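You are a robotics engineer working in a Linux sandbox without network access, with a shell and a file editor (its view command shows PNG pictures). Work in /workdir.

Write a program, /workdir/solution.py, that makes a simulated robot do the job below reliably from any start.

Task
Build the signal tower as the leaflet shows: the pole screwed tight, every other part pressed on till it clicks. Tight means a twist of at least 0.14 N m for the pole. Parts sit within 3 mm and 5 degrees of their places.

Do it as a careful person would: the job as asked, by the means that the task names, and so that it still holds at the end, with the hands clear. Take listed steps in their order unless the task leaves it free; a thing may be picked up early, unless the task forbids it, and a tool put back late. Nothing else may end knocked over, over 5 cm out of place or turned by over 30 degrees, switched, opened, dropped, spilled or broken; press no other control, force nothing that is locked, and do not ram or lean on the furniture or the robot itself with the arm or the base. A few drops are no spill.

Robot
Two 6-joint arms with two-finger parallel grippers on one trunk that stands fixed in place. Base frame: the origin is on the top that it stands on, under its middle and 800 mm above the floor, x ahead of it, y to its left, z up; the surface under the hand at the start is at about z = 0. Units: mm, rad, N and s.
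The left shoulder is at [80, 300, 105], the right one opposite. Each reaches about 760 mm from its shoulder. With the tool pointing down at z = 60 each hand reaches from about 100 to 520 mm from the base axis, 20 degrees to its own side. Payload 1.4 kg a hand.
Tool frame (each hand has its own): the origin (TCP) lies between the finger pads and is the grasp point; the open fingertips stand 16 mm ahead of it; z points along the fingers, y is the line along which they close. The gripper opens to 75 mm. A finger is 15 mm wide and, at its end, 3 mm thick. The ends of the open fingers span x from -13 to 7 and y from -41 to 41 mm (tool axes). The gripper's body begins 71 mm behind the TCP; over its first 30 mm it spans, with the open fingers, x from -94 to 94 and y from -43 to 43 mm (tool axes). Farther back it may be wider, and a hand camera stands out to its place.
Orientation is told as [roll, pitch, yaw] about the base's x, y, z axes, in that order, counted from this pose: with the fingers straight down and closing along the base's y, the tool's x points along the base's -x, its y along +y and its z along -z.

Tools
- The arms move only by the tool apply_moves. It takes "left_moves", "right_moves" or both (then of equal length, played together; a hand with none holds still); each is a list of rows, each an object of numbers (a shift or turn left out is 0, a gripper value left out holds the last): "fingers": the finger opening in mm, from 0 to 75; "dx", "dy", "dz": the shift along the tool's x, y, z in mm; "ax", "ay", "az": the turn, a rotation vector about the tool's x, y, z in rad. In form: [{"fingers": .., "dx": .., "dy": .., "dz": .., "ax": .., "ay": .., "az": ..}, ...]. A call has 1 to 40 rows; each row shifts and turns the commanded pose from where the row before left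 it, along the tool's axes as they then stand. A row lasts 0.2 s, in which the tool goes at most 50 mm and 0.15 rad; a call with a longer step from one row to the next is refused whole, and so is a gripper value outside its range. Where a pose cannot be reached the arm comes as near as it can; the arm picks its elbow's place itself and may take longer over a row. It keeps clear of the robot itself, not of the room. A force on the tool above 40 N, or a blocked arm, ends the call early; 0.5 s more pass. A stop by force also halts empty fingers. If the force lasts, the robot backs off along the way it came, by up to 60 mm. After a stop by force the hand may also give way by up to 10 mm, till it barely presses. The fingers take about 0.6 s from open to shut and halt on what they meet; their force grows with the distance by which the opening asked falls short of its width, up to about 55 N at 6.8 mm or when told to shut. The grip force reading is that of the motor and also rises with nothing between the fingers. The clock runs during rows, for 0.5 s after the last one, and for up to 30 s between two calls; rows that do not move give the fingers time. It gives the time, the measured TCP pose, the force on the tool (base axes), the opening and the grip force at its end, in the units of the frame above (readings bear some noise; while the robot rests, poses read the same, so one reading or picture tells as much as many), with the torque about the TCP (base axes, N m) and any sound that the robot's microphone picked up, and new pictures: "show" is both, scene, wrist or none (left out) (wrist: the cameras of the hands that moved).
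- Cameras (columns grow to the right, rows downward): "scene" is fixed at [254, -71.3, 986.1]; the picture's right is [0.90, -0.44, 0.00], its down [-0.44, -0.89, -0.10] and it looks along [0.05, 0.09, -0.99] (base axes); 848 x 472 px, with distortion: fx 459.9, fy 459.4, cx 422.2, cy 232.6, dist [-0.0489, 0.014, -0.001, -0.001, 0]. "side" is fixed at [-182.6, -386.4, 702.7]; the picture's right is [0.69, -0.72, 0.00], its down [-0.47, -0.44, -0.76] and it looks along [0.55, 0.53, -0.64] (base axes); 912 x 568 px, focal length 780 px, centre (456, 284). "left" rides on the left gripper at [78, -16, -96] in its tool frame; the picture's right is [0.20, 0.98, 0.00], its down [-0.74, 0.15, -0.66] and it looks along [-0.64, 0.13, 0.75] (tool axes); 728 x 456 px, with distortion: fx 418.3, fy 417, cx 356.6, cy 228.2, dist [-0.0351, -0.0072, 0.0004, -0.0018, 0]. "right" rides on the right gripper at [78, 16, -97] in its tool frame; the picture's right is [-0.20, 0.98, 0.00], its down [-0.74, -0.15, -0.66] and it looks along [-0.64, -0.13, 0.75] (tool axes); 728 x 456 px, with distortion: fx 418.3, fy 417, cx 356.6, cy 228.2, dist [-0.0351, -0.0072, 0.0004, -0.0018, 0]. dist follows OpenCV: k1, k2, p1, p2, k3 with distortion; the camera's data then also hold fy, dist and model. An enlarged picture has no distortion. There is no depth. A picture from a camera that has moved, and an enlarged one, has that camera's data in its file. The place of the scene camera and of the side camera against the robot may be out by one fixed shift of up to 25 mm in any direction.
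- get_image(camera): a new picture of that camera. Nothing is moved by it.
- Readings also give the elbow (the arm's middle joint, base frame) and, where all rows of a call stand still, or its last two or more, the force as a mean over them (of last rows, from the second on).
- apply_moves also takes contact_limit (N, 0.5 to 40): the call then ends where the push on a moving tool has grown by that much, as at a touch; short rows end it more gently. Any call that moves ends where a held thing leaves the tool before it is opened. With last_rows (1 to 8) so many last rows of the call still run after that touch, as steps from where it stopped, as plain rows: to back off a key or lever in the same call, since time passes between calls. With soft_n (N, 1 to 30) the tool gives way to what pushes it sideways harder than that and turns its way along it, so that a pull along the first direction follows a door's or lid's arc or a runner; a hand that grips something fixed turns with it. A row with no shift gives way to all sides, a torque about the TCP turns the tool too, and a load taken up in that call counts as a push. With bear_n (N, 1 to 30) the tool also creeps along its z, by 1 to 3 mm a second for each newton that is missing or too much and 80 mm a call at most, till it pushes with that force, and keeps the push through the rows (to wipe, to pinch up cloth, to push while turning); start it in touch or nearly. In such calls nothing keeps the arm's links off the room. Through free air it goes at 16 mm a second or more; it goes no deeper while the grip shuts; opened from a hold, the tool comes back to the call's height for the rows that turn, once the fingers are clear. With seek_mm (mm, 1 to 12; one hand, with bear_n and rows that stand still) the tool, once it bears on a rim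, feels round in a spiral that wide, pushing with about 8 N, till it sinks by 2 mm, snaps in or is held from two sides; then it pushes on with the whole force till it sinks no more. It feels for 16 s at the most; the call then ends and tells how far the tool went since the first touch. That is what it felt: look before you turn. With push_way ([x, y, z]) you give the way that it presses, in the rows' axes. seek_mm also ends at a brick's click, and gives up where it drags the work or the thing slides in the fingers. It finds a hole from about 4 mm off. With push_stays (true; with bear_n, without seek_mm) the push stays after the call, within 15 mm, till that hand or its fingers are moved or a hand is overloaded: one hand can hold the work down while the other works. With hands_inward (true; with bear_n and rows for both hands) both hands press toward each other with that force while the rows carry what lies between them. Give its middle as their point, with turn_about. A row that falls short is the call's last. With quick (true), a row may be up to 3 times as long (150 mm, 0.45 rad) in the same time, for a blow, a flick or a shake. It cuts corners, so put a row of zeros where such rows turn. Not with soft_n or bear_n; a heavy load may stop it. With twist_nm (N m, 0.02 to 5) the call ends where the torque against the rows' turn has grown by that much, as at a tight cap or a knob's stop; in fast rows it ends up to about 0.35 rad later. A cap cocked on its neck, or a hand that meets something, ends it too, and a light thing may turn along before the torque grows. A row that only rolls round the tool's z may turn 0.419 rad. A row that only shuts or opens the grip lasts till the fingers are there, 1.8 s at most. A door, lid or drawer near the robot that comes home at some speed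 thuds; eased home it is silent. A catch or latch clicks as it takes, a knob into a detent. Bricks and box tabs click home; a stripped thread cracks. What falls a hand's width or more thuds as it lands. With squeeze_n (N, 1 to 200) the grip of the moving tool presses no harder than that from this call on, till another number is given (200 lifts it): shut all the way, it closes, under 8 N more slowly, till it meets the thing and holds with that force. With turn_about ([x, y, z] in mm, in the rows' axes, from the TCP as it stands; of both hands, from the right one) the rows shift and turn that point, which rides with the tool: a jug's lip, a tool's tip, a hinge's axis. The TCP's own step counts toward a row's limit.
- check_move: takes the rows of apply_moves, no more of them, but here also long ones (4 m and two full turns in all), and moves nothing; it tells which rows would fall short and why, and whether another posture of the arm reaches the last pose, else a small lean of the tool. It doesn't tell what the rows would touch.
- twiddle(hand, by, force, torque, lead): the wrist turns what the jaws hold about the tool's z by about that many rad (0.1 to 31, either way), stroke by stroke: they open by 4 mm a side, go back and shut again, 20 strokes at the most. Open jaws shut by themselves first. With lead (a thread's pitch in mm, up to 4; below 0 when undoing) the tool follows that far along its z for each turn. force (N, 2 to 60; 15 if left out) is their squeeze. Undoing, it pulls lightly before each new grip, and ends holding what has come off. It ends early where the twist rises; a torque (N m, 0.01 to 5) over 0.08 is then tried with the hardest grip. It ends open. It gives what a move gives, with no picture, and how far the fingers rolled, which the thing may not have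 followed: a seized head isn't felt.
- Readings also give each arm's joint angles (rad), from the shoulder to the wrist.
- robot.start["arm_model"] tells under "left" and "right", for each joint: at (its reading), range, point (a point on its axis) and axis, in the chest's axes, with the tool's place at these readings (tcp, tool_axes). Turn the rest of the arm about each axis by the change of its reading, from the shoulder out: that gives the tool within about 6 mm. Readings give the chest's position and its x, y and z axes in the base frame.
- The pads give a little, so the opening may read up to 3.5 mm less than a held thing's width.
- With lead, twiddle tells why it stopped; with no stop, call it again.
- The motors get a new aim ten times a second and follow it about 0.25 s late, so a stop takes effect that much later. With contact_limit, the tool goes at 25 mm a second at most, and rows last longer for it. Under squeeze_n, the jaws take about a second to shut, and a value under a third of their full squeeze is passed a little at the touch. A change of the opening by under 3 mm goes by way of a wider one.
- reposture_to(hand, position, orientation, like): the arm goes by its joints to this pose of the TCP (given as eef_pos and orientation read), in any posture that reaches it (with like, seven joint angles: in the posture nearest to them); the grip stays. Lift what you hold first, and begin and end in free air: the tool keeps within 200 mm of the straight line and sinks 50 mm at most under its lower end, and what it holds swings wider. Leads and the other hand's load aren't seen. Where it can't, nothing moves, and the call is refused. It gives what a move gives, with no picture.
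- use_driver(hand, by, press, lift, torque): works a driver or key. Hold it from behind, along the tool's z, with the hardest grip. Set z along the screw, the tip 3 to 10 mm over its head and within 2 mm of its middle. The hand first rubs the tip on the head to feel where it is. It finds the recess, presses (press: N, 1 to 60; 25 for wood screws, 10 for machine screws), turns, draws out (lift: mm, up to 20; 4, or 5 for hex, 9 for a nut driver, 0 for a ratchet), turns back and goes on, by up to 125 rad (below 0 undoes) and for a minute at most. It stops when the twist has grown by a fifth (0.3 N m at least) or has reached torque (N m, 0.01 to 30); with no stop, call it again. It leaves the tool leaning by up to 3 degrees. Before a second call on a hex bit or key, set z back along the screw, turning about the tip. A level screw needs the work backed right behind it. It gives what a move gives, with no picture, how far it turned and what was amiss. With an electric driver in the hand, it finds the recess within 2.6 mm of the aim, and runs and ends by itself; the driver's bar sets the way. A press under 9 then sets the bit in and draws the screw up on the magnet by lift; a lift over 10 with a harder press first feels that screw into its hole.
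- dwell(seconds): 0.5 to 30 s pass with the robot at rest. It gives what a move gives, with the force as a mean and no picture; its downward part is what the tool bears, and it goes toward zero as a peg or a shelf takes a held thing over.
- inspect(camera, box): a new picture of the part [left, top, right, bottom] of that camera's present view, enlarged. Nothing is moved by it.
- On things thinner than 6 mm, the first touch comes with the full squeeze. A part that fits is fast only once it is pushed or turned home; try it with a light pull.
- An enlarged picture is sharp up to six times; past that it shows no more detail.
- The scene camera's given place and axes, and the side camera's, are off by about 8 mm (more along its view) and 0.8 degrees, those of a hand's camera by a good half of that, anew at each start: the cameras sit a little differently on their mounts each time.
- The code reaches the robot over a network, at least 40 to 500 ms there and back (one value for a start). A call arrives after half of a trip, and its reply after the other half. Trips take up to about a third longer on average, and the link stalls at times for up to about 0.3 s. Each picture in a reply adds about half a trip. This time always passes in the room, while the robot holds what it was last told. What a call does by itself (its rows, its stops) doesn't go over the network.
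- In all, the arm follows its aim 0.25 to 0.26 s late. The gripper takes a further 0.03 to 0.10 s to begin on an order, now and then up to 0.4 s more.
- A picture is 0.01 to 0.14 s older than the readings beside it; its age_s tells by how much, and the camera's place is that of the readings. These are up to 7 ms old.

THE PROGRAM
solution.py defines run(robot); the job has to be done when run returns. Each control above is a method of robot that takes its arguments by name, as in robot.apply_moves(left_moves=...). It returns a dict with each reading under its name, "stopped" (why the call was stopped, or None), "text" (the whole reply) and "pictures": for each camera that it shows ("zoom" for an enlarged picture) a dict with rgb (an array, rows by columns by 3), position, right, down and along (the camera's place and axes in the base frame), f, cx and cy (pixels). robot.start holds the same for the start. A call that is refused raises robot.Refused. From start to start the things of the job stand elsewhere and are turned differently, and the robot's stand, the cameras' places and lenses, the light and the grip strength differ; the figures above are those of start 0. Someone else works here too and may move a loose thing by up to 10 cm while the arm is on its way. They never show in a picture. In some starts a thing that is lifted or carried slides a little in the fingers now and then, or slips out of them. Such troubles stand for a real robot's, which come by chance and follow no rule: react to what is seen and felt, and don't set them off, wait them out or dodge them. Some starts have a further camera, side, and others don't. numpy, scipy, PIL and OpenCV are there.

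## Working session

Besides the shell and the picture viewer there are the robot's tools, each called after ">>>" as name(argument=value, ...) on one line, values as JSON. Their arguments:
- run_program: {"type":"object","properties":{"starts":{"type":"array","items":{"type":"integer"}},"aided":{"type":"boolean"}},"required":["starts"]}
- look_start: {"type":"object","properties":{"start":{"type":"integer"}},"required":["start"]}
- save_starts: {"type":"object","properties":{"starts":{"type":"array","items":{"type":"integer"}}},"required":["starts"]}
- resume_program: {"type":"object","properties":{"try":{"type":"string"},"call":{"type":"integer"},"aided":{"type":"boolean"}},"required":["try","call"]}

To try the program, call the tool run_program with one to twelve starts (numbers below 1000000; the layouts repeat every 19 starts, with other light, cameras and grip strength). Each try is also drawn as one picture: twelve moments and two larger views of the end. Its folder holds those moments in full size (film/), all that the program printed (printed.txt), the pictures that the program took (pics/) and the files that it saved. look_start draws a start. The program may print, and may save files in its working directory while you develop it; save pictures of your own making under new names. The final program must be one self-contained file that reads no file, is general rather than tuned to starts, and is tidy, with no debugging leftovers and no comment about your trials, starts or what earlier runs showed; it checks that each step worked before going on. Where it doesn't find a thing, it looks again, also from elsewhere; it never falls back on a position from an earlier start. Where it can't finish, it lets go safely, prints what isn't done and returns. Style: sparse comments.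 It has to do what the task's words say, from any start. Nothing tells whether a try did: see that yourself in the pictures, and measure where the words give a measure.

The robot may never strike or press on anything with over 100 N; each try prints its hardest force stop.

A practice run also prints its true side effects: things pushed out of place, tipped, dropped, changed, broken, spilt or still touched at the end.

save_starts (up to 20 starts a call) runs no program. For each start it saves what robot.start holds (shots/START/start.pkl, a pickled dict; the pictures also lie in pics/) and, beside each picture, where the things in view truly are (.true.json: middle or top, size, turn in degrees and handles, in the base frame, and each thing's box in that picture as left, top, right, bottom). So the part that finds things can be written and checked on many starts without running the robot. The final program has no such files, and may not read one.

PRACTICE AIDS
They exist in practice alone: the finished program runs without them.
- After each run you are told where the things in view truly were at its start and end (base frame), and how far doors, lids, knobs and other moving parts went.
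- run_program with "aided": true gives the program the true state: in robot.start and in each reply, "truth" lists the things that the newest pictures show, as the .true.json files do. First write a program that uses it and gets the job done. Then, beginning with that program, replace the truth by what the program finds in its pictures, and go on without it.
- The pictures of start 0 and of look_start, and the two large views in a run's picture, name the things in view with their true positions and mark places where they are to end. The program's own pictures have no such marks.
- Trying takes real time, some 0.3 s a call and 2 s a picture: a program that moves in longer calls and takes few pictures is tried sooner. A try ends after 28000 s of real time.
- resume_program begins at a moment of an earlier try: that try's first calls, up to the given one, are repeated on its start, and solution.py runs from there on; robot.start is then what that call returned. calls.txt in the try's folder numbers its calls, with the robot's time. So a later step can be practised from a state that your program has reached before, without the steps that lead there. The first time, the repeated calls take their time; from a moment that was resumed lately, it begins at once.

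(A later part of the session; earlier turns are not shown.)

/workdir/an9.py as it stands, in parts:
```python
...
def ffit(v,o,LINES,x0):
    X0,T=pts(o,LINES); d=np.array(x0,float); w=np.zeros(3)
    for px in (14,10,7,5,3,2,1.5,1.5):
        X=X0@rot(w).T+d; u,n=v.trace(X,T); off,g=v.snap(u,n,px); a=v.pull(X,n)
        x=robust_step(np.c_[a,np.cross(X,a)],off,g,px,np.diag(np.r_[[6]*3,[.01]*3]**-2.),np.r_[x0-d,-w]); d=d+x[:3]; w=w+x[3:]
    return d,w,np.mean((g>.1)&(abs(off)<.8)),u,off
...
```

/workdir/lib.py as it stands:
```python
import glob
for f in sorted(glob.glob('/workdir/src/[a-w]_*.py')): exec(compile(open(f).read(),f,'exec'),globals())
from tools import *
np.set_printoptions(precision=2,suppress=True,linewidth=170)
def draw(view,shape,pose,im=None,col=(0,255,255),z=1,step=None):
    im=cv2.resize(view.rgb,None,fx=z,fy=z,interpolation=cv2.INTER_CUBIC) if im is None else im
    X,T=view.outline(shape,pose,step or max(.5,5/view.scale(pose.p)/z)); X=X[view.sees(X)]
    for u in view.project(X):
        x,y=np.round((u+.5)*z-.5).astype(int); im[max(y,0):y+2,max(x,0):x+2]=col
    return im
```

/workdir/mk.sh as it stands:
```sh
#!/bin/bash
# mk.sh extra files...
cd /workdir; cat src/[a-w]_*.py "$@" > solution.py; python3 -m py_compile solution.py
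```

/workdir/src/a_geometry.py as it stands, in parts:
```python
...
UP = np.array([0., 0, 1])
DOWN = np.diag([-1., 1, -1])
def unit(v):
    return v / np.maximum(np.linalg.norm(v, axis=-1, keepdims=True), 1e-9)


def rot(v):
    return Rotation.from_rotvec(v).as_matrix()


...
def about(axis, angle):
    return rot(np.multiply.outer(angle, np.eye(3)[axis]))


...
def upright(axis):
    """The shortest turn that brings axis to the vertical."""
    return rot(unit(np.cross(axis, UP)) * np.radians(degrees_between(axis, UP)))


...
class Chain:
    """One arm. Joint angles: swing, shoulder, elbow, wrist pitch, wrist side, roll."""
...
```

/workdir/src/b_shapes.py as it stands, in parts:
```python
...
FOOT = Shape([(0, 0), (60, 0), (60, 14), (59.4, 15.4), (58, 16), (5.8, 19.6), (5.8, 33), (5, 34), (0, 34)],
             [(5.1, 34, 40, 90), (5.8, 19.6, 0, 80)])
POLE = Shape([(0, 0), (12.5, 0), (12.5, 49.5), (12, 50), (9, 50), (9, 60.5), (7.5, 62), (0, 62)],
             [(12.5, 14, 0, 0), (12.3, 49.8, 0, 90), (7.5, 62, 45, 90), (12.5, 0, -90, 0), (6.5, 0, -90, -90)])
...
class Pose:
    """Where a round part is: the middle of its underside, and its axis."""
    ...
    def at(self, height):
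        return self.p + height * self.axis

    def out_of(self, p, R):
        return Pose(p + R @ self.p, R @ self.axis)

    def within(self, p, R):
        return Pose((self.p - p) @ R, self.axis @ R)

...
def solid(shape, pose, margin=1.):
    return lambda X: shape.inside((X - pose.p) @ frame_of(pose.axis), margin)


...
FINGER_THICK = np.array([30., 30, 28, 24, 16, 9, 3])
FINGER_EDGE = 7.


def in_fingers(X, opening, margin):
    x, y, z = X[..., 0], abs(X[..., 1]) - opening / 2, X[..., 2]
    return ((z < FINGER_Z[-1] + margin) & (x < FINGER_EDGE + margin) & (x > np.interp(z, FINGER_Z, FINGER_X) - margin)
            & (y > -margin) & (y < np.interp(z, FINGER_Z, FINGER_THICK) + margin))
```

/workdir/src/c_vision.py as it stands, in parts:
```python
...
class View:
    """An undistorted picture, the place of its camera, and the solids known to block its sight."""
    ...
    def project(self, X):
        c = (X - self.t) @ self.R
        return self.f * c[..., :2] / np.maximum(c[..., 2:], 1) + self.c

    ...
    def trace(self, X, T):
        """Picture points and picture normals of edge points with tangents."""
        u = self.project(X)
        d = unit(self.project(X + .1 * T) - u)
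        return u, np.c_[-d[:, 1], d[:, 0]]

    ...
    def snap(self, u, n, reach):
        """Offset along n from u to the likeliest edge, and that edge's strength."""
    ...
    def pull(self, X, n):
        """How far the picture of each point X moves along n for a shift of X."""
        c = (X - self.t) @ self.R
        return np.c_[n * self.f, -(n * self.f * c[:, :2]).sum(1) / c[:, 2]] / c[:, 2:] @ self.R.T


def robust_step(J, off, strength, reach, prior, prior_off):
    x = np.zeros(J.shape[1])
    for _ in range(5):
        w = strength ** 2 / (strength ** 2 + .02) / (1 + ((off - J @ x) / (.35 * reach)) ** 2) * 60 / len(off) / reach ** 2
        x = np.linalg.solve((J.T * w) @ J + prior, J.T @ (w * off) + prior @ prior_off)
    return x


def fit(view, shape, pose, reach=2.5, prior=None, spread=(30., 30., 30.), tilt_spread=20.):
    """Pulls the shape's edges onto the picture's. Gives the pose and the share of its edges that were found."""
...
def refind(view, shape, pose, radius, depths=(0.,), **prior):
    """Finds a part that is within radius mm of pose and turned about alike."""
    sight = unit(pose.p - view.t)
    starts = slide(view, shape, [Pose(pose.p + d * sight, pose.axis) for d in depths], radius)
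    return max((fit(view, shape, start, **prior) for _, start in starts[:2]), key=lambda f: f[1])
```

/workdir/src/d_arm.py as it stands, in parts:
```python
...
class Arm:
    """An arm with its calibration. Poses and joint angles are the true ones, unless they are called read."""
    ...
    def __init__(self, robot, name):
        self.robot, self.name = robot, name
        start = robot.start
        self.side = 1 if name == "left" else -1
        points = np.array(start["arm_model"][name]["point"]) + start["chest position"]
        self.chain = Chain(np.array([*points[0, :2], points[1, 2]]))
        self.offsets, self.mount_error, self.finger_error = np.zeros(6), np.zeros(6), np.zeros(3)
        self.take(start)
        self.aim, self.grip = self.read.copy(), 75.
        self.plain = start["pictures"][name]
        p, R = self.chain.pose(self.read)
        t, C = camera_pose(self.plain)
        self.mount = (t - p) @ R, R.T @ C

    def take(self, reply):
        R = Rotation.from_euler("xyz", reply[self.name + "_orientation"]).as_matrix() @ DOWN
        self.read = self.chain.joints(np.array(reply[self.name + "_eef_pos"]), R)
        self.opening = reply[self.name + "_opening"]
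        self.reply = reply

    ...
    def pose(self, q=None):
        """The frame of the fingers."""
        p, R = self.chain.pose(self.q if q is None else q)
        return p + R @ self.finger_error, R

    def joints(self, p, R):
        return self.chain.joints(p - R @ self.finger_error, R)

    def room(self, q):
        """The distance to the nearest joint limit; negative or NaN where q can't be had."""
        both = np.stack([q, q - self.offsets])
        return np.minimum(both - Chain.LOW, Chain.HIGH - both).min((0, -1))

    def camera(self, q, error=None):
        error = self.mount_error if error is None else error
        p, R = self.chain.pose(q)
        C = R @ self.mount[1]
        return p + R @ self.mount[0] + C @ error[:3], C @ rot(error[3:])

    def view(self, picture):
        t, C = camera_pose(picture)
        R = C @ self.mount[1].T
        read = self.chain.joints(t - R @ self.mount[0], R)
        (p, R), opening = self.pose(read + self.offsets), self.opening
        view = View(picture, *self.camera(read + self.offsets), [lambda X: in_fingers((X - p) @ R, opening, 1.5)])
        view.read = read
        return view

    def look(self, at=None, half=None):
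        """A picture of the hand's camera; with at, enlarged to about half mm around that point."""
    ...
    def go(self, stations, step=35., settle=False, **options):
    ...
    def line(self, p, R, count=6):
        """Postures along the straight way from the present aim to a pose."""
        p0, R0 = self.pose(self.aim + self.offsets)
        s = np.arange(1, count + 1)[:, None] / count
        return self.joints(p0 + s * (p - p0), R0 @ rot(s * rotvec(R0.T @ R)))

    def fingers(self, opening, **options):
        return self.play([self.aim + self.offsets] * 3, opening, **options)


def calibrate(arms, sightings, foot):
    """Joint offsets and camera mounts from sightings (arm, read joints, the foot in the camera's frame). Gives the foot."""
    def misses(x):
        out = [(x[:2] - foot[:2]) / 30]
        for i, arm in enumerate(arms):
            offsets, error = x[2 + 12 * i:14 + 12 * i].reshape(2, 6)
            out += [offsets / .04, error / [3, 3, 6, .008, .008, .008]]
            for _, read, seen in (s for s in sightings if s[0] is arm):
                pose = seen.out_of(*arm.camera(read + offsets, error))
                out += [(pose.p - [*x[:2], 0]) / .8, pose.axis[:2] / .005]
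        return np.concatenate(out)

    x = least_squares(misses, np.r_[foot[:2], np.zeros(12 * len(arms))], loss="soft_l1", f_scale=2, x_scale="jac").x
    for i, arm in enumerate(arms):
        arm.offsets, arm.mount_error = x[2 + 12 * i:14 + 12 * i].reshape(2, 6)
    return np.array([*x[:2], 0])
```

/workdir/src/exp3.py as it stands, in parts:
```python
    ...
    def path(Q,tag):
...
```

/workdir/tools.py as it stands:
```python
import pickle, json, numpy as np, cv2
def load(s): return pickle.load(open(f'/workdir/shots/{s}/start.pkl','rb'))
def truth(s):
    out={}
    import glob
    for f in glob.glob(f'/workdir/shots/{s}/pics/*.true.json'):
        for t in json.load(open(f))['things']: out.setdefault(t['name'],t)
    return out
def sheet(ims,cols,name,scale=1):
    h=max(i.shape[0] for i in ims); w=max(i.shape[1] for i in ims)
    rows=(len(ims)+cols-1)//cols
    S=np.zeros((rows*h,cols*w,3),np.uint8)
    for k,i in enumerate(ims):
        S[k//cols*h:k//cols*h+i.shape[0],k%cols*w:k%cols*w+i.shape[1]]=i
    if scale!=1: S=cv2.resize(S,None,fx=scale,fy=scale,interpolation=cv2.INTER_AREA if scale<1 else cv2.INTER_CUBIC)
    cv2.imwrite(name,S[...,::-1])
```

```bash
cd /workdir && cat > an10.py <<'E'
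from lib import *
from an9 import ffit
L=pickle.load(open('runs/006_start11/log.pkl','rb'))
S=load(11)
import json,glob
def pic(f):
    d=json.load(open(f)); d['rgb']=cv2.imread(f[:-4]+'png')[...,::-1].copy(); return d
class Rb: start=S
LINES=[[(5.3,0,15),(-5.7,0,15),(-17.8,0,1.5),(-28,0,-11)]]
for h in ('left','right'):
    files=sorted(glob.glob(f'runs/006_start11/pics/0*_{h}.json'))
    S['pictures'][h]=pic(files[0])
    a=Arm(Rb,h); sight=[]; foot=np.array([319,33,0.]); fs=[]
    for f in files[1:]:
        v=a.view(pic(f)); pose,sc=refind(v,FOOT,Pose(foot,UP),50,(-14,-7,0,7,14),reach=4); sight.append((v.read,pose.within(v.t,v.R)))
        vv=View(pic(f),*a.mount); d,w,sc2,_,_=max((ffit(vv,75.,LINES,k*np.array([.83,0,.56])+[0,j,0]) for k in (-3,0,3) for j in (-3,0,3)),key=lambda r:r[2]); print(d,sc2, sight[-1][1].p)
        fs.append((np.array([0,0,15.])+d-a.mount[0])@a.mount[1])
    tip=np.median(fs,0)
    for use_s,use_f in ((0,0),(1,0),(0,1),(1,1)):
        def mis(x):
            off,err=x[:12].reshape(2,6); k=np.array([1,1,1+x[12]*use_s]); out=[off/.04,err/[3,3,6,.008,.008,.008],[x[12]/.03]]
            if use_f:
                C=a.mount[1]; out.append((a.mount[0]+C@err[:3]+C@rot(err[3:])@(tip*k)-[0,0,15])/.5)
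            for read,seen in sight:
                P=Pose(seen.p*k,seen.axis).out_of(*a.camera(read+off,err)); out+=[(P.p-foot)/.8,P.axis[:2]/.005]
            return np.concatenate(out)
        r=least_squares(mis,np.zeros(13),x_scale='jac'); x=r.x
        print(h,use_s,use_f,'cost',round(r.cost,1),np.degrees(x[:6]),x[6:9],np.degrees(x[9:12]),x[12]*100)
        print('   ',(r.fun[-30:].reshape(6,5)[:,:3]*.8).ravel())
        if h=='left':
            P=[e for e in L if e[0]=='press']
            for i in (6,21):
                p,R=a.chain.pose(P[i][2]+x[:6]); print('   touch',min((p+R@[xx,0,15])[2] for xx in (5.3,-5.7)))
E
python3 an10.py
```

```text
[0.51 4.07 1.67] 0.8833333333333333 [  1.06 -77.85 266.67]
[0.39 4.01 1.55] 0.8666666666666667 [  0.53 -66.03 265.9 ]
[0.6  4.1  1.73] 0.9333333333333333 [  1.74 -97.27 325.47]
[0.35 4.06 1.67] 0.9166666666666666 [ 11.41 -77.6  255.12]
[0.32 4.09 1.62] 0.9166666666666666 [  4.57 -73.97 237.17]
[0.43 4.07 1.59] 0.9333333333333333 [  0.36 -71.09 260.17]
left 0 0 cost 11.1 [-1.41  0.37  0.82 -1.55  3.39 -2.65] [-3.02  0.45 -7.56] [-0.11 -0.13  0.24] 0.0
    [ 0.05  0.05 -0.13 -0.39  0.19  0.02  1.04 -0.44  1.24 -0.28  0.4  -0.32 -1.   -0.28 -0.68 -0.01  0.72  0.08]
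   touch -2.0961092751691517
   touch 1.4995687664111603
left 1 0 cost 9.9 [-1.44  0.24  0.66 -1.32  3.41 -2.62] [-3.04 -0.33 -1.82] [-0.08 -0.12  0.24] -1.7554048489890224
    [ 0.04  0.06 -0.1  -0.36  0.22  0.04  0.55 -0.03  1.4  -0.24  0.43 -0.4  -0.79 -0.24 -0.9  -0.    0.42  0.03]
   touch -0.8740591791021206
   touch 2.646461109725287
left 0 1 cost 28.4 [-1.56 -0.29  0.64 -0.87  3.54 -2.  ] [-3.63  0.15 -2.81] [ 0.22 -0.08  0.32] 0.0
    [ 0.35 -0.19  0.03 -1.81 -0.05 -0.28  2.55 -1.06  0.7   0.21  1.73 -0.14 -0.74  0.05 -0.01 -0.43 -0.57  0.09]
   touch 1.6765258971575516
   touch 4.788550783308191
left 1 1 cost 12.6 [-1.45  0.03  0.89 -1.42  3.44 -2.54] [-3.8   0.39  2.76] [0.03 0.01 0.2 ] -3.2685755089485258
    [ 0.09 -0.08 -0.02 -0.88  0.19 -0.04  0.1   0.42  1.42  0.19  0.81 -0.39 -0.27 -0.5  -0.97 -0.13  0.13  0.02]
   touch -0.8206426844227828
   touch 2.7567710340766816
[ 7.31 -0.33 -6.08] 0.8833333333333333 [  3.25 -75.74 256.95]
[ 7.52 -0.3  -6.03] 0.9333333333333333 [ -0.58 -74.88 248.62]
[ 4.75 -1.71 -3.75] 0.75 [  3.32 -97.34 316.26]
[ 7.44 -0.28 -6.06] 0.9 [  5.29 -72.26 248.87]
[ 7.44 -0.31 -6.06] 0.9166666666666666 [  2.33 -64.83 229.11]
[ 7.41 -0.32 -6.07] 0.9333333333333333 [  3.22 -76.07 248.84]
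right 0 0 cost 12.6 [ 0.8  -0.11  1.69 -1.87 -1.39 -0.62] [0.76 1.9  2.95] [-0.74  0.33  0.28] 0.0
    [ 0.46  0.11  0.24 -0.28  0.58  0.16  1.17  0.28 -1.97 -0.06 -0.38  0.43  0.45  0.41  0.88 -0.59  0.45  0.49]
right 1 0 cost 11.2 [ 0.81 -0.24  1.46 -1.56 -1.39 -0.62] [0.78 0.87 9.36] [-0.71  0.32  0.27] -1.9992135031203322
    [ 0.43  0.08  0.28 -0.32  0.56  0.12  0.68 -0.09 -1.72 -0.02 -0.34  0.4   0.39  0.48  0.63 -0.2   0.53  0.48]
right 0 1 cost 24.2 [ 0.85 -0.78  1.35 -1.04 -1.39 -0.62] [ 0.87 -0.1   8.09] [-0.48  0.31  0.22] 0.0
    [ 0.5   0.27  0.25 -0.38 -0.4   0.15  2.3   1.81 -2.59 -1.05 -0.19  0.4  -0.41  0.18  1.32  0.62  0.33  0.64]
right 1 1 cost 11.7 [ 0.8  -0.36  1.29 -1.3  -1.38 -0.57] [ 1.06  0.01 12.7 ] [-0.68  0.27  0.29] -2.8596646797627847
    [ 0.4   0.09  0.29 -0.31  0.53  0.12  0.59 -0.05 -1.66 -0.08 -0.41  0.37  0.22  0.42  0.56  0.1   0.59  0.48]
```

```bash
cd /workdir && python3 - <<'E'
import re
s=open('src/d_arm.py').read()
s=s.replace("""        self.offsets, self.mount_error, self.finger_error = np.zeros(6), np.zeros(6), np.zeros(3)
""","""        self.offsets, self.mount_error, self.zoom = np.zeros(6), np.zeros(6), 1.
""")
s=s.replace('''        """The frame of the fingers."""
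        p, R = self.chain.pose(self.q if q is None else q)
        return p + R @ self.finger_error, R

    def joints(self, p, R):
        return self.chain.joints(p - R @ self.finger_error, R)
''','''        return self.chain.pose(self.q if q is None else q)

    def joints(self, p, R):
        return self.chain.joints(p, R)
''')
s=s.replace("""        view.read = read
""","""        view.read, view.f = read, view.f * self.zoom
""")
s=s[:s.index('def calibrate')]+'''def calibrate(arms, sightings, tips, foot):
    """Joint offsets, camera mounts and focal lengths. Gives the foot's place.

    sightings holds (arm, read joints, the foot in the camera's frame), tips each arm's fingertips in its camera's frame.
    """
    def misses(x):
        out = [(x[:2] - foot[:2]) / 30]
        for i, arm in enumerate(arms):
            offsets, error, (stretch,) = np.split(x[2 + 13 * i:15 + 13 * i], [6, 12])
            k, (t, C) = np.array([1, 1, 1 + stretch]), arm.mount
            out += [offsets / .04, error / [3, 3, 6, .008, .008, .008], [stretch / .02]]
            out += [(t + C @ (error[:3] + rot(error[3:]) @ (tip * k)) - TIP) for tip in tips[arm.name]]
            for _, read, seen in (s for s in sightings if s[0] is arm):
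                pose = Pose(seen.p * k, seen.axis).out_of(*arm.camera(read + offsets, error))
                out += [(pose.p - [*x[:2], 0]) / .8, pose.axis[:2] / .005]
        return np.concatenate(out)

    x = least_squares(misses, np.r_[foot[:2], np.zeros(13 * len(arms))], loss="soft_l1", f_scale=2, x_scale="jac").x
    for i, arm in enumerate(arms):
        arm.offsets, arm.mount_error, (stretch,) = np.split(x[2 + 13 * i:15 + 13 * i], [6, 12])
        arm.zoom = 1 + stretch
    return np.array([*x[:2], 0])
'''
open('src/d_arm.py','w').write(s)
s=open('src/b_shapes.py').read()
s=s.replace("FINGER_EDGE = 7.\n","""FINGER_EDGE = 7.
PAD_EDGE = np.array([(5.3, 0, 15), (-5.7, 0, 15), (-17.8, 0, 1.5), (-28, 0, -11)])
TIP = np.array([0., 0, 15])
""")
open('src/b_shapes.py','w').write(s)
s=open('src/c_vision.py').read()
s+='''

def find_tips(view, opening):
    """The point between the fingertips, in a view whose camera is given in the tool's frame; and how well it fits."""
    share = np.linspace(.1, .9, 10)[:, None, None]
    X = (PAD_EDGE[:-1] + share * np.diff(PAD_EDGE, axis=0)).reshape(-1, 3) + [0, opening / 2, 0]
    X, T = np.vstack([X, X * [1, -1, 1]]), np.tile(np.diff(PAD_EDGE, axis=0), (2 * len(share), 1))
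    found = []
    for shift in (across * view.R[:, 0] + down * view.R[:, 1] for across in (-4, 0, 4) for down in (-4, 0, 4)):
        for px in (10, 7, 5, 3, 2, 1.5, 1.5):
            u, n = view.trace(X + shift, unit(T))
            off, strength = view.snap(u, n, px)
            shift = shift + robust_step(view.pull(X + shift, n), off, strength, px, np.eye(3) / 50, -shift)
        found.append((TIP + shift, np.mean((strength > .1) & (abs(off) < .8))))
    return max(found, key=lambda f: f[1])
'''
open('src/c_vision.py','w').write(s)
E
cat > src/xbase.py <<'E'

import pickle,os
np.set_printoptions(precision=2,suppress=True,linewidth=160)
def ori(az,lean,roll=0): return about(2,np.radians(az))@about(1,-np.radians(lean))@DOWN@about(2,np.radians(roll))
LOG=[]
class Count:
    def __init__(s,robot,n=0): s.r=robot; s.n=n; s.start=robot.start; s.Refused=robot.Refused
    def __getattr__(s,k):
        def f(**kw):
            s.n+=1; return getattr(s.r,k)(**kw)
        return f
def save(tag,robot,arms,**kw):
    st=[{k:v for k,v in a.__dict__.items() if k not in('robot','chain')}|dict(base=a.chain.base) for a in arms]
    kw={k:(('P',v.p,v.axis) if isinstance(v,Pose) else v) for k,v in kw.items()}
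    pickle.dump((robot.n,st,kw),open(f'state_{tag}.pkl','wb')); print('CHECKPOINT',tag,robot.n)
def restore(robot,path):
    n,st,kw=pickle.load(open(path,'rb')); robot=Count(robot,n); arms=[]
    for d in st:
        a=Arm.__new__(Arm); a.chain=Chain(d.pop('base')); a.__dict__.update(d); a.robot=robot; arms.append(a)
    return robot,arms,{k:(Pose(*v[1:]) if isinstance(v,tuple) and isinstance(v[0],str) and v[0]=='P' else v) for k,v in kw.items()}
def extra(r): return [l for l in r['text'].split('\n') if not l.startswith(('left_','right_','time_s','chest','left joints','right joints','truth'))]
def note(a,tag):
    r=a.reply; h=a.name; p,R=a.pose()
    print(tag,r['time_s'],'p',p,'z',np.degrees(R[:2,2]).round(1),'dq',np.round(1000*(a.aim-a.read)).astype(int),'F',r[h+'_wrist_force'],r[h+'_moment'],'open',r[h+'_opening'],r[h+'_gripper_force'],r['stopped'] or '',extra(r) or '')
def keep(tag,v,*more):
    LOG.append((tag,dict(rgb=v.rgb,f=v.f[0],fy=v.f[1],cx=v.c[0],cy=v.c[1]),v.t,v.R,more)); pickle.dump(LOG,open('log.pkl','wb'))
def true(robot,name,cam='side'):
    r=robot.get_image(camera=cam); t=[t for t in r['truth'] if t['name']==name]
    return [(t['centre'],t['tilt'],t['yaw']) for t in t]
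def calib(robot,arms,foot):
    sight=[]; tips={}
    for a in arms:
        d=foot-a.chain.base; az0=np.degrees(np.arctan2(d[1],d[0])); home=a.q.copy(); tp=[]
        for az,lean,roll,dist,x,y in [(0,15,0,270,0,-.26),(0,15,0,260,.55,-.26),(0,15,0,260,-.55,-.26),(0,12,75,260,0,-.26),(0,35,0,330,0,-.26),(0,25,0,400,0,0),(0,12,-75,260,0,-.26),(20,5,0,220,0,-.26)]:
            R=ori(az0+az,lean,roll); C=R@a.mount[1]; t=foot+10*UP-dist*C@unit(np.array([x,y,1])); p=t-R@a.mount[0]; p[2]=max(p[2],105)
            q=a.joints(p,R)
            if not a.room(q)>.05: print('skip',az,lean,roll,q); continue
            a.go([q],settle=True); v=a.look()
            pose,sc=refind(v,FOOT,Pose(foot,UP),50,(-14,-7,0,7,14),reach=4)
            vv=View(dict(rgb=v.rgb,f=v.f[0],fy=v.f[1],cx=v.c[0],cy=v.c[1]),*a.mount); tip,s2=find_tips(vv,75.)
            print('cal',a.name,pose.p-foot,np.degrees(pose.axis[:2]),sc,tip,s2); keep('cal',v,a.pose(),a.opening,v.read)
            if sc>.6: sight.append((a,v.read,pose.within(v.t,v.R)))
            if s2>.7: tp.append((tip-a.mount[0])@a.mount[1])
        tips[a.name]=[np.median(tp,0)]*3
        a.go([home])
    f=calibrate(arms,sight,tips,foot)
    for a in arms: print(a.name,np.degrees(a.offsets),a.mount_error[:3],np.degrees(a.mount_error[3:]),a.zoom)
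    for a,read,seen in sight:
        P=Pose(seen.p*[1,1,a.zoom],seen.axis).out_of(*a.camera(read+a.offsets)); print('  res',P.p-f,np.degrees(P.axis[:2]))
    print('foot',f,foot); return f
def azof(a,p): return np.degrees(np.arctan2(*(p-a.chain.base)[1::-1]))
def pick(a,shape,guess,h,lean,tag,opening=None,roll=0,z=8):
    R=ori(azof(a,guess.p),lean,roll); g=np.array([0,0,z])
    p=guess.at(h)-R@g; a.go([a.joints(p+[0,0,110],ori(azof(a,guess.p),max(lean,15),roll)),a.joints(p-55*R[:,2],R)],settle=True,fingers=75)
    v=a.look(guess.at(shape.height/2),55); pose,sc=refind(v,shape,guess,15,(-6,0,6),tilt_spread=1.); keep(tag,v,a.pose(),a.opening,pose.p,pose.axis); print(tag,'found',pose.p,pose.p-guess.p,pose.tilt,sc)
    pose=Pose(pose.p+(v.t-pose.p)*(guess.p[2]-pose.p[2])/(v.t[2]-pose.p[2])*.5,UP)
    p=pose.at(h)-R@g; a.go(a.line(p-25*R[:,2],R),fingers=opening or min(75,2*shape.radius+22)); a.go(a.line(p,R),settle=True); note(a,'at grasp'); print(' want',p)
    a.fingers(0,squeeze_n=200); a.fingers(0); note(a,'shut'); held=pose.within(*a.pose())
    a.go(a.line(p+40*UP,R)); 
    v=a.look(held.out_of(*a.pose()).at(shape.height/2),45); P,sc=fit(v,shape,held.out_of(*a.pose()),spread=(3,3,3),tilt_spread=4); H=P.within(*a.pose()); keep(tag+'held',v,a.pose(),a.opening,P.p,P.axis)
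    print('held',held.p,held.axis,'->',H.p,H.axis,sc); return H
E
cat > src/x5.py <<'E'
def run(robot):
    robot=Count(robot)
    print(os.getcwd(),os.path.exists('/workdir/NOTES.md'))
    T={t['name']:t for t in robot.start['truth']}
    a=Arm(robot,'left'); arms=[a]
    foot=calib(robot,arms,np.array(T['tower foot']['centre'])-17*UP)
    save('cal',robot,arms,foot=foot,T=T)
    H=pick(a,POLE,Pose(np.array(T['pole']['centre'])-31*UP,UP),22,0,'pole',z=8)
    save('pole',robot,arms,foot=foot,T=T,H=H)
    R=ori(azof(a,foot),0); R=upright(R@H.axis)@R
    p=foot+42*UP-R@H.p
    a.go([a.joints(a.pose()[0]+30*UP,ori(azof(a,a.pose()[0]),10)),a.joints(p+40*UP,ori(azof(a,foot),12)),a.joints(p,R)],settle=True); note(a,'over'); print(p,a.room(a.q))
    v=a.look(); keep('overplain',v,a.pose(),a.opening); v.blockers.append(solid(POLE,H.out_of(*a.pose())))
    P,sc=fit(v,FOOT,Pose(foot,UP),spread=(3,3,3),tilt_spread=1); print('foot',P.p-foot,P.tilt,sc)
    v=a.look(foot+45*UP,40); keep('over',v,a.pose(),a.opening)
    save('over',robot,arms,foot=foot,T=T,H=H)
    for z in (38,35,32,29,26):
        a.go(a.line(foot+z*UP-R@H.p,R,1),settle=z==38); note(a,f'z{z}'); print('   bottom',H.out_of(*a.pose()).p-foot)
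    keep('on',a.look(foot+45*UP,40),a.pose(),a.opening)
    save('on',robot,arms,foot=foot,T=T,H=H)
    for k in range(3):
        r=robot.twiddle(hand='left',by=25,force=15,torque=.25,lead=1.75); a.take(r); a.aim=a.read.copy(); note(a,'twiddle'); print(true(robot,'pole'))
        save(f'tw{k}',robot,arms,foot=foot,T=T,H=H)
E
./mk.sh src/xbase.py src/x5.py
```

```text
(no output)
```

>>> run_program(starts=[0], aided=true)

```text
start 0: the program ran to its end; ended at 295 s after 40 calls; force stops 0; side effects: none; picture: runs/007_start0/film.png
truly, at the start (base frame, mm): tower foot middle [422.0, 96.0, 17.0], turned 156.0 degrees; pole middle [354.0, 350.0, 31.0], turned 30.0 degrees; terminal unit middle [384.0, 261.0, 31.0], turned 152.0 degrees; green plug-in lamp middle [511.0, 297.0, 16.0], turned -23.0 degrees; green lens middle [264.0, -108.0, 36.0], turned -26.0 degrees; yellow plug-in lamp middle [208.0, 257.0, 16.0], turned 136.0 degrees; yellow lens middle [288.0, -199.0, 36.0], turned 37.0 degrees; red plug-in lamp middle [300.0, 199.0, 28.0], turned -123.0 degrees; red lens middle [400.0, -50.0, 24.0], turned 45.0 degrees; top cover middle [252.0, 327.0, 21.0], turned -19.0 degrees; clear spacer middle [390.0, -295.0, 16.0], turned -90.0 degrees; clear spacer middle [390.0, -295.0, 9.0], turned -90.0 degrees; white diode module middle [390.0, -351.0, 25.0], turned -90.0 degrees; resistor module middle [363.0, -323.0, 10.0], turned 0.0 degrees; lamp board middle [360.0, 266.0, 12.0], turned -90.0 degrees; power lead middle [355.0, -250.0, 10.0]
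truly, at the end (base frame, mm): tower foot middle [422.0, 97.0, 17.0], turned 154.0 degrees; pole middle [422.0, 97.0, 54.0], turned -11.0 degrees; terminal unit middle [384.0, 261.0, 31.0], turned 152.0 degrees; green plug-in lamp middle [511.0, 297.0, 16.0], turned -23.0 degrees; green lens middle [264.0, -108.0, 36.0], turned -26.0 degrees; yellow plug-in lamp middle [208.0, 257.0, 16.0], turned 136.0 degrees; yellow lens middle [288.0, -199.0, 36.0], turned 37.0 degrees; red plug-in lamp middle [300.0, 199.0, 28.0], turned -123.0 degrees; red lens middle [400.0, -50.0, 24.0], turned 45.0 degrees; top cover middle [252.0, 327.0, 21.0], turned -19.0 degrees; clear spacer middle [390.0, -295.0, 16.0], turned -90.0 degrees; white diode module middle [390.0, -351.0, 25.0], turned -90.0 degrees; clear spacer middle [390.0, -295.0, 9.0], turned -90.0 degrees; resistor module middle [363.0, -323.0, 10.0], turned 0.0 degrees; power lead middle [355.0, -250.0, 10.0]; two-stud link middle [465.0, -290.0, 8.0], turned -34.0 degrees
t [420.22  91.59   0.  ] [422.  96.   0.]
CHECKPOINT cal 17
pole found [351.79 349.18  -2.34] [-2.21 -0.82 -2.34] 0.769147306880367 0.8585209003215434
at grasp 50.6 p [352.5  350.06  29.46] z [ 0.1 -0. ] dq [-1 -1  2 -1  0  0] F [0.8, 0.5, -0.8] [0.01, -0.03, 0.02] open 47.0 0.0  
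 want [351.32 349.02  28.83]
shut 53.2 p [352.8  349.26  29.77] z [ 0.1 -0.1] dq [ 1 -1  3 -2  2  0] F [-0.1, 0.3, -0.4] [-0.01, 0.04, 0.01] open 23.7 55.3  
held [ 1.56  0.08 30.94] [-0. -0. -1.] -> [ 0.34  0.51 32.36] [ 0.01 -0.   -1.  ] 0.9111111111111111
CHECKPOINT pole 25
over 60.8 p [421.01  90.34  73.6 ] z [-0. -0.] dq [ 0  1 -2  3  0  0] F [-0.1, 0.2, -0.2] [0.02, -0.02, -0.01] open 23.7 55.0  
[420.43  90.93  74.36] 0.09286152381366408
foot [-0.34 -0.2  -0.77] 0.2981526945155449 0.9407407407407408
CHECKPOINT over 28
z38 64.3 p [419.67  90.95  69.7 ] z [-0.6  0.4] dq [ 0 -2  2 -3 -1  0] F [-2.9, 0.9, -0.7] [0.0, -0.02, -0.03] open 23.7 55.2  
   bottom [-0.94  0.2  37.34]
z35 65.3 p [421.45  90.37  66.29] z [-0.3  0.2] dq [ 1 -9 11 -4 -2 -1] F [0.8, -0.8, 0.2] [0.0, 0.04, -0.03] open 23.7 55.4  
   bottom [ 1.   -0.48 33.93]
z32 66.3 p [420.8   90.6   62.59] z [-0.5  0.3] dq [ 1 -9  7 -3 -2 -1] F [0.6, -0.3, 0.2] [0.01, 0.02, -0.01] open 23.7 54.7  
   bottom [ 0.27 -0.2  30.23]
z29 67.3 p [421.08  90.41  60.89] z [-0.4  0.3] dq [ 1 -8 12 -6 -2 -1] F [1.4, -0.8, 0.4] [0.05, 0.0, 0.02] open 23.7 55.3  
   bottom [ 0.61 -0.42 28.53]
z26 68.3 p [421.17  90.42  59.69] z [-0.4  0.3] dq [  1  -9  21 -14  -2  -1] F [2.2, -1.9, 1.6] [-0.14, 0.01, 0.01] open 23.7 55.5  
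   bottom [ 0.69 -0.41 27.33]
CHECKPOINT on 34
twiddle 163.8 p [417.29  92.54  47.31] z [-1.1 -0.2] dq [0 0 0 0 0 0] F [-0.5, 0.0, 0.1] [0.04, -0.02, 0.02] open 75.1 0.0  ['fingers rolled: 17.453', 'strokes: 7']
[([422.0, 96.0, 55.0], 0, 81.0)]
CHECKPOINT tw0 36
twiddle 255.5 p [420.86  92.87  47.51] z [-1.3 -0.3] dq [0 0 0 0 0 0] F [-1.5, 0.5, -1.4] [0.03, -0.01, -0.04] open 75.0 0.1 the twist at the wrist rose to the torque asked for ['fingers rolled: 3.176', 'strokes: 4', 'stopped: the twist at the wrist rose to the torque asked for']
[([422.0, 96.0, 54.0], 0, -9.0)]
CHECKPOINT tw1 38
twiddle 294.8 p [426.88  86.53  38.56] z [-1.7  0.8] dq [0 0 0 0 0 0] F [-0.1, -0.8, -0.3] [-0.02, 0.0, -0.03] open 38.8 0.0 the twist at the wrist rose to the torque asked for ['fingers rolled: 1.414', 'strokes: 4', 'stopped: the twist at the wrist rose to the torque asked for']
[([422.0, 97.0, 54.0], 0, -11.0)]
CHECKPOINT tw2 40
```

```bash
cd /workdir && head -30 runs/007_start0/printed.txt; cat runs/007_start0/calls.txt | tail -12; python3 - <<'E'
from lib import *
L=pickle.load(open('runs/007_start0/log.pkl','rb'))
sheet([e[1]['rgb'] for e in L if e[0]!='cal'],3,'v/a.png',.75)
E
```

```text
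/workdir/runs/007_start0 True
cal left [ 6.48 -4.38 -1.76] [-0.44 -1.47] 0.9518716577540107 [-1.67 -1.83 18.49] 0.9666666666666667
cal left [ 9.44 -7.67  3.17] [-0.55 -0.07] 0.8883720930232558 [-1.92 -1.83 18.5 ] 0.9
cal left [ 2.29 -3.7  -9.36] [-0.53 -1.89] 0.823943661971831 [-1.69 -1.85 18.47] 0.85
cal left [ 0.41 -1.75 -3.25] [-0.89 -1.89] 0.9253731343283582 [-1.75 -1.86 18.4 ] 0.9
cal left [10.49 -4.73  1.53] [-1.02 -1.54] 0.8974358974358975 [-1.7  -1.83 18.39] 0.9166666666666666
cal left [10.98 -9.36  2.99] [-0.85 -1.07] 0.9538461538461539 [-1.57 -1.88 18.6 ] 0.8333333333333334
cal left [ 9.72  1.17 -2.1 ] [-0.5  -0.92] 0.8980582524271845 [-1.8  -1.87 18.63] 0.8333333333333334
cal left [ 5.58 -3.24 -2.56] [-0.87 -1.07] 0.9308755760368663 [-1.72 -1.85 18.5 ] 0.95
left [ 0.28 -0.26  0.98 -0.53 -1.74  0.67] [ 1.66  0.33 -0.35] [-0.38  0.57 -0.18] 0.9752824361701333
  res [-0.46  0.21 -0.1 ] [ 0.33 -0.05]
  res [ 0.43 -0.57  1.36] [0.53 1.01]
  res [ 0.02 -1.24 -3.94] [-0.28 -0.19]
  res [-0.61  0.9  -0.28] [0.   0.05]
  res [ 0.72  0.5  -0.35] [-0.12 -0.01]
  res [ 0.11 -0.43  1.21] [0.25 0.16]
  res [0.23 0.53 0.33] [0.69 0.21]
  res [-0.43 -0.04 -0.06] [-0.15  0.1 ]
foot [420.22  91.59   0.  ] [422.  96.   0.]
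CHECKPOINT cal 17
pole found [351.79 349.18  -2.34] [-2.21 -0.82 -2.34] 0.769147306880367 0.8585209003215434
at grasp 50.6 p [352.5  350.06  29.46] z [ 0.1 -0. ] dq [-1 -1  2 -1  0  0] F [0.8, 0.5, -0.8] [0.01, -0.03, 0.02] open 47.0 0.0  
 want [351.32 349.02  28.83]
shut 53.2 p [352.8  349.26  29.77] z [ 0.1 -0.1] dq [ 1 -1  3 -2  2  0] F [-0.1, 0.3, -0.4] [-0.01, 0.04, 0.01] open 23.7 55.3  
held [ 1.56  0.08 30.94] [-0. -0. -1.] -> [ 0.34  0.51 32.36] [ 0.01 -0.   -1.  ] 0.9111111111111111
CHECKPOINT pole 25
over 60.8 p [421.01  90.34  73.6 ] z [-0. -0.] dq [ 0  1 -2  3  0  0] F [-0.1, 0.2, -0.2] [0.02, -0.02, -0.01] open 23.7 55.0  
[420.43  90.93  74.36] 0.09286152381366408
foot [-0.34 -0.2  -0.77] 0.2981526945155449 0.9407407407407408
CHECKPOINT over 28
29 64.3 s apply_moves
30 65.3 s apply_moves
31 66.3 s apply_moves
32 67.3 s apply_moves
33 68.3 s apply_moves
34 68.4 s inspect
35 163.8 s twiddle
36 163.8 s get_image
37 255.5 s twiddle
38 255.6 s get_image
39 294.8 s twiddle
40 294.9 s get_image
```

View /workdir/v/a.png

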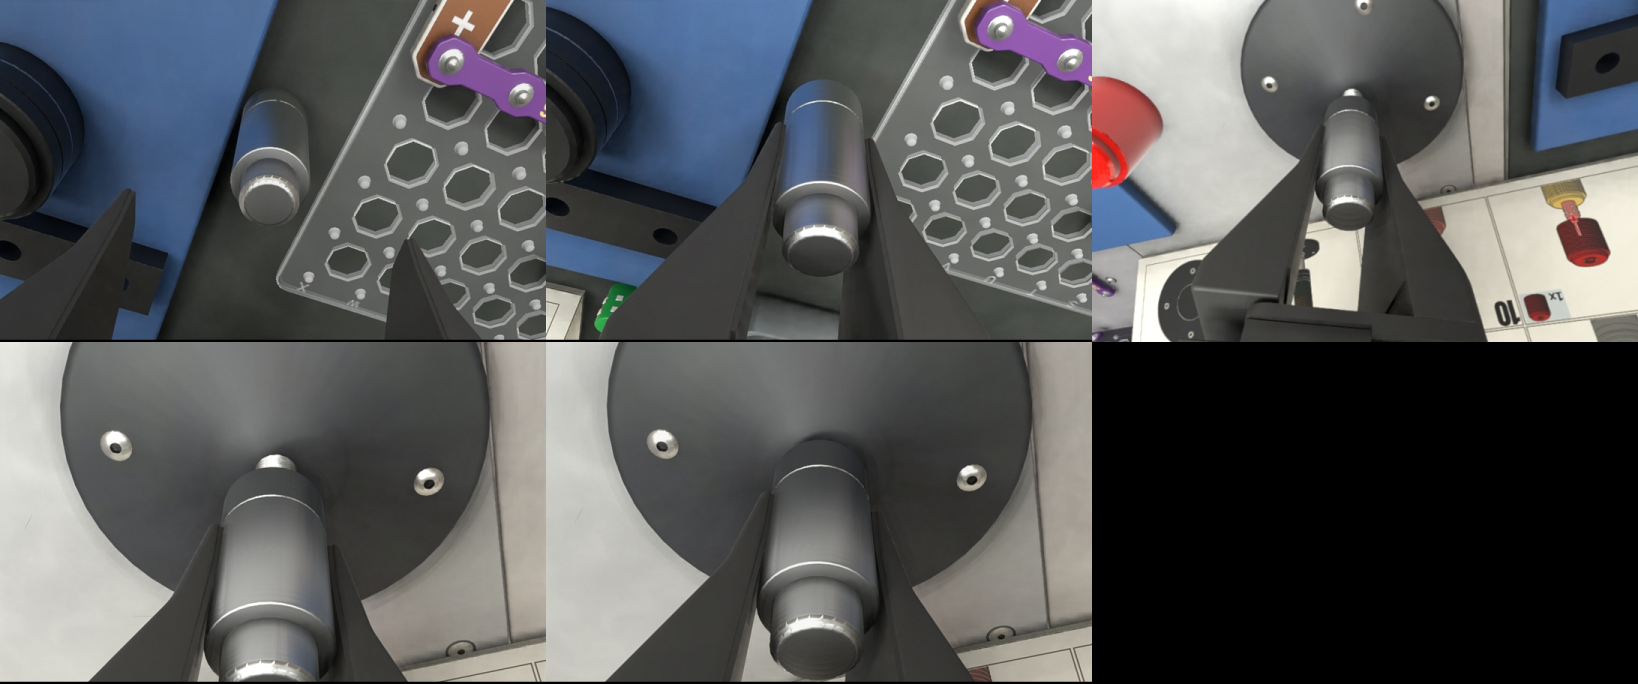

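View /workdir/runs/007_start0/film.png

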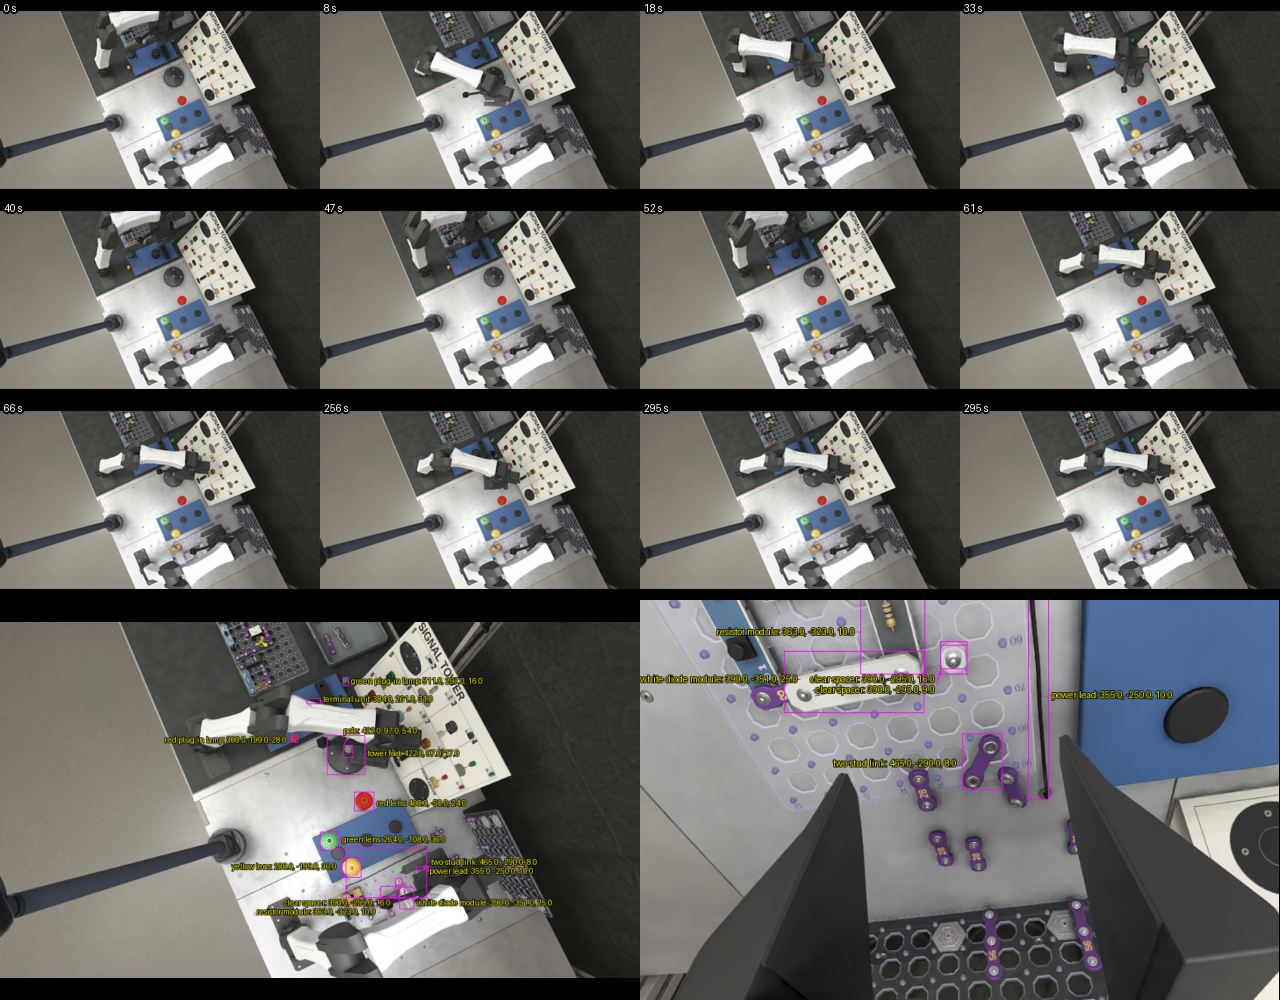

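```bash
cd /workdir; cat > an11.py <<'E'
from lib import *
L=[e for e in pickle.load(open('runs/007_start0/log.pkl','rb')) if e[0]=='cal']
n,st,kw=pickle.load(open('runs/007_start0/state_cal.pkl','rb'))
a=Arm.__new__(Arm); a.chain=Chain(st[0].pop('base')); a.__dict__.update(st[0])
foot=np.array([422,96,0.]); sight=[]; ims=[]
for e in L:
    v=View(e[1],e[2],e[3]); p,R=e[4][0]; v.blockers=[lambda X: in_fingers((X-p)@R,75,1.5)]
    pose,sc=refind(v,FOOT,Pose(foot,UP),50,(-14,-7,0,7,14),reach=4); sight.append((e[4][2],pose.within(v.t,v.R)))
    im=draw(v,FOOT,pose,z=2); u=(2*v.project(pose.at(16))).astype(int); im=np.pad(im,((300,300),(300,300),(0,0)))[u[1]+50:u[1]+550,u[0]+50:u[0]+550]; ims.append(np.clip(im*1.6,0,255).astype(np.uint8))
sheet(ims,4,'v/a.png',.8)
tip=(np.array([-1.72,-1.85,18.5])-a.mount[0])@a.mount[1]
for uf,us in ((0,0),(1,0),(0,1),(1,1)):
    def mis(x):
        off,err=x[:12].reshape(2,6); k=np.array([1,1,1+x[12]*uf]); out=[off/.04,err/[3,3,6,.008,.008,.008],x[12:]/.03]
        C=a.mount[1]; out.append((a.mount[0]+C@err[:3]+C@rot(err[3:])@(tip*k)-[0,0,15])/.5)
        for read,seen in sight:
            P=Pose(seen.p*k*(1+x[13]*us),seen.axis).out_of(*a.camera(read+off,err)); out+=[(P.p-foot)/.8,P.axis[:2]/.008]
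        return np.concatenate(out)
    r=least_squares(mis,np.zeros(14),x_scale='jac'); x=r.x
    print(uf,us,'cost',round(r.cost,1),np.degrees(x[:6]),x[6:9],np.degrees(x[9:12]),x[12:]*100)
    print('   ',(r.fun[-40:].reshape(8,5)[:,:3]*.8).ravel())
E
python3 an11.py
```

```text
0 0 cost 50.0 [ 1.18 -0.05  0.17  0.44 -2.1   0.73] [ 1.73 -0.52 -5.27] [-0.43  0.48 -0.05] [0. 0.]
    [-0.32  0.01  0.15  0.23  0.2   1.8   0.02 -1.66 -2.19 -1.37  0.45  0.04  2.48 -0.64 -0.49  3.05 -1.6  -0.71 -0.05  1.23  0.72 -1.23  0.41  1.12]
1 0 cost 25.2 [ 1.15 -0.29  0.94 -0.38 -2.03  0.6 ] [ 1.5   0.27 -0.39] [-0.4   0.6  -0.18] [-2.48  0.  ]
    [-0.44  0.16  0.19  0.57 -0.2   1.28  0.35 -1.41 -2.97 -0.61  0.87  0.01  0.61  0.26 -0.42 -0.14 -0.53  0.76  0.32  0.52  0.76 -0.24  0.06  0.42]
0 1 cost 26.9 [ 1.17 -0.05  0.89 -0.41 -2.06  0.64] [ 1.51 -0.21 -3.97] [-0.54  0.57 -0.15] [-0.  -1.5]
    [-0.34  0.14  0.26 -0.32 -1.76  1.38  0.58  0.46 -2.79 -1.    0.65  0.07  0.88  0.24  0.03  0.39 -0.76 -0.08  0.24  0.95  0.74 -0.47  0.07  0.51]
1 1 cost 23.9 [ 1.15 -0.21  0.98 -0.46 -2.04  0.61] [ 1.49  0.13 -1.55] [-0.46  0.59 -0.17] [-1.61 -0.66]
    [-0.4   0.16  0.23  0.21 -0.92  1.28  0.48 -0.56 -2.96 -0.72  0.81  0.04  0.57  0.32 -0.22 -0.17 -0.54  0.51  0.32  0.66  0.75 -0.26  0.03  0.4 ]
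```

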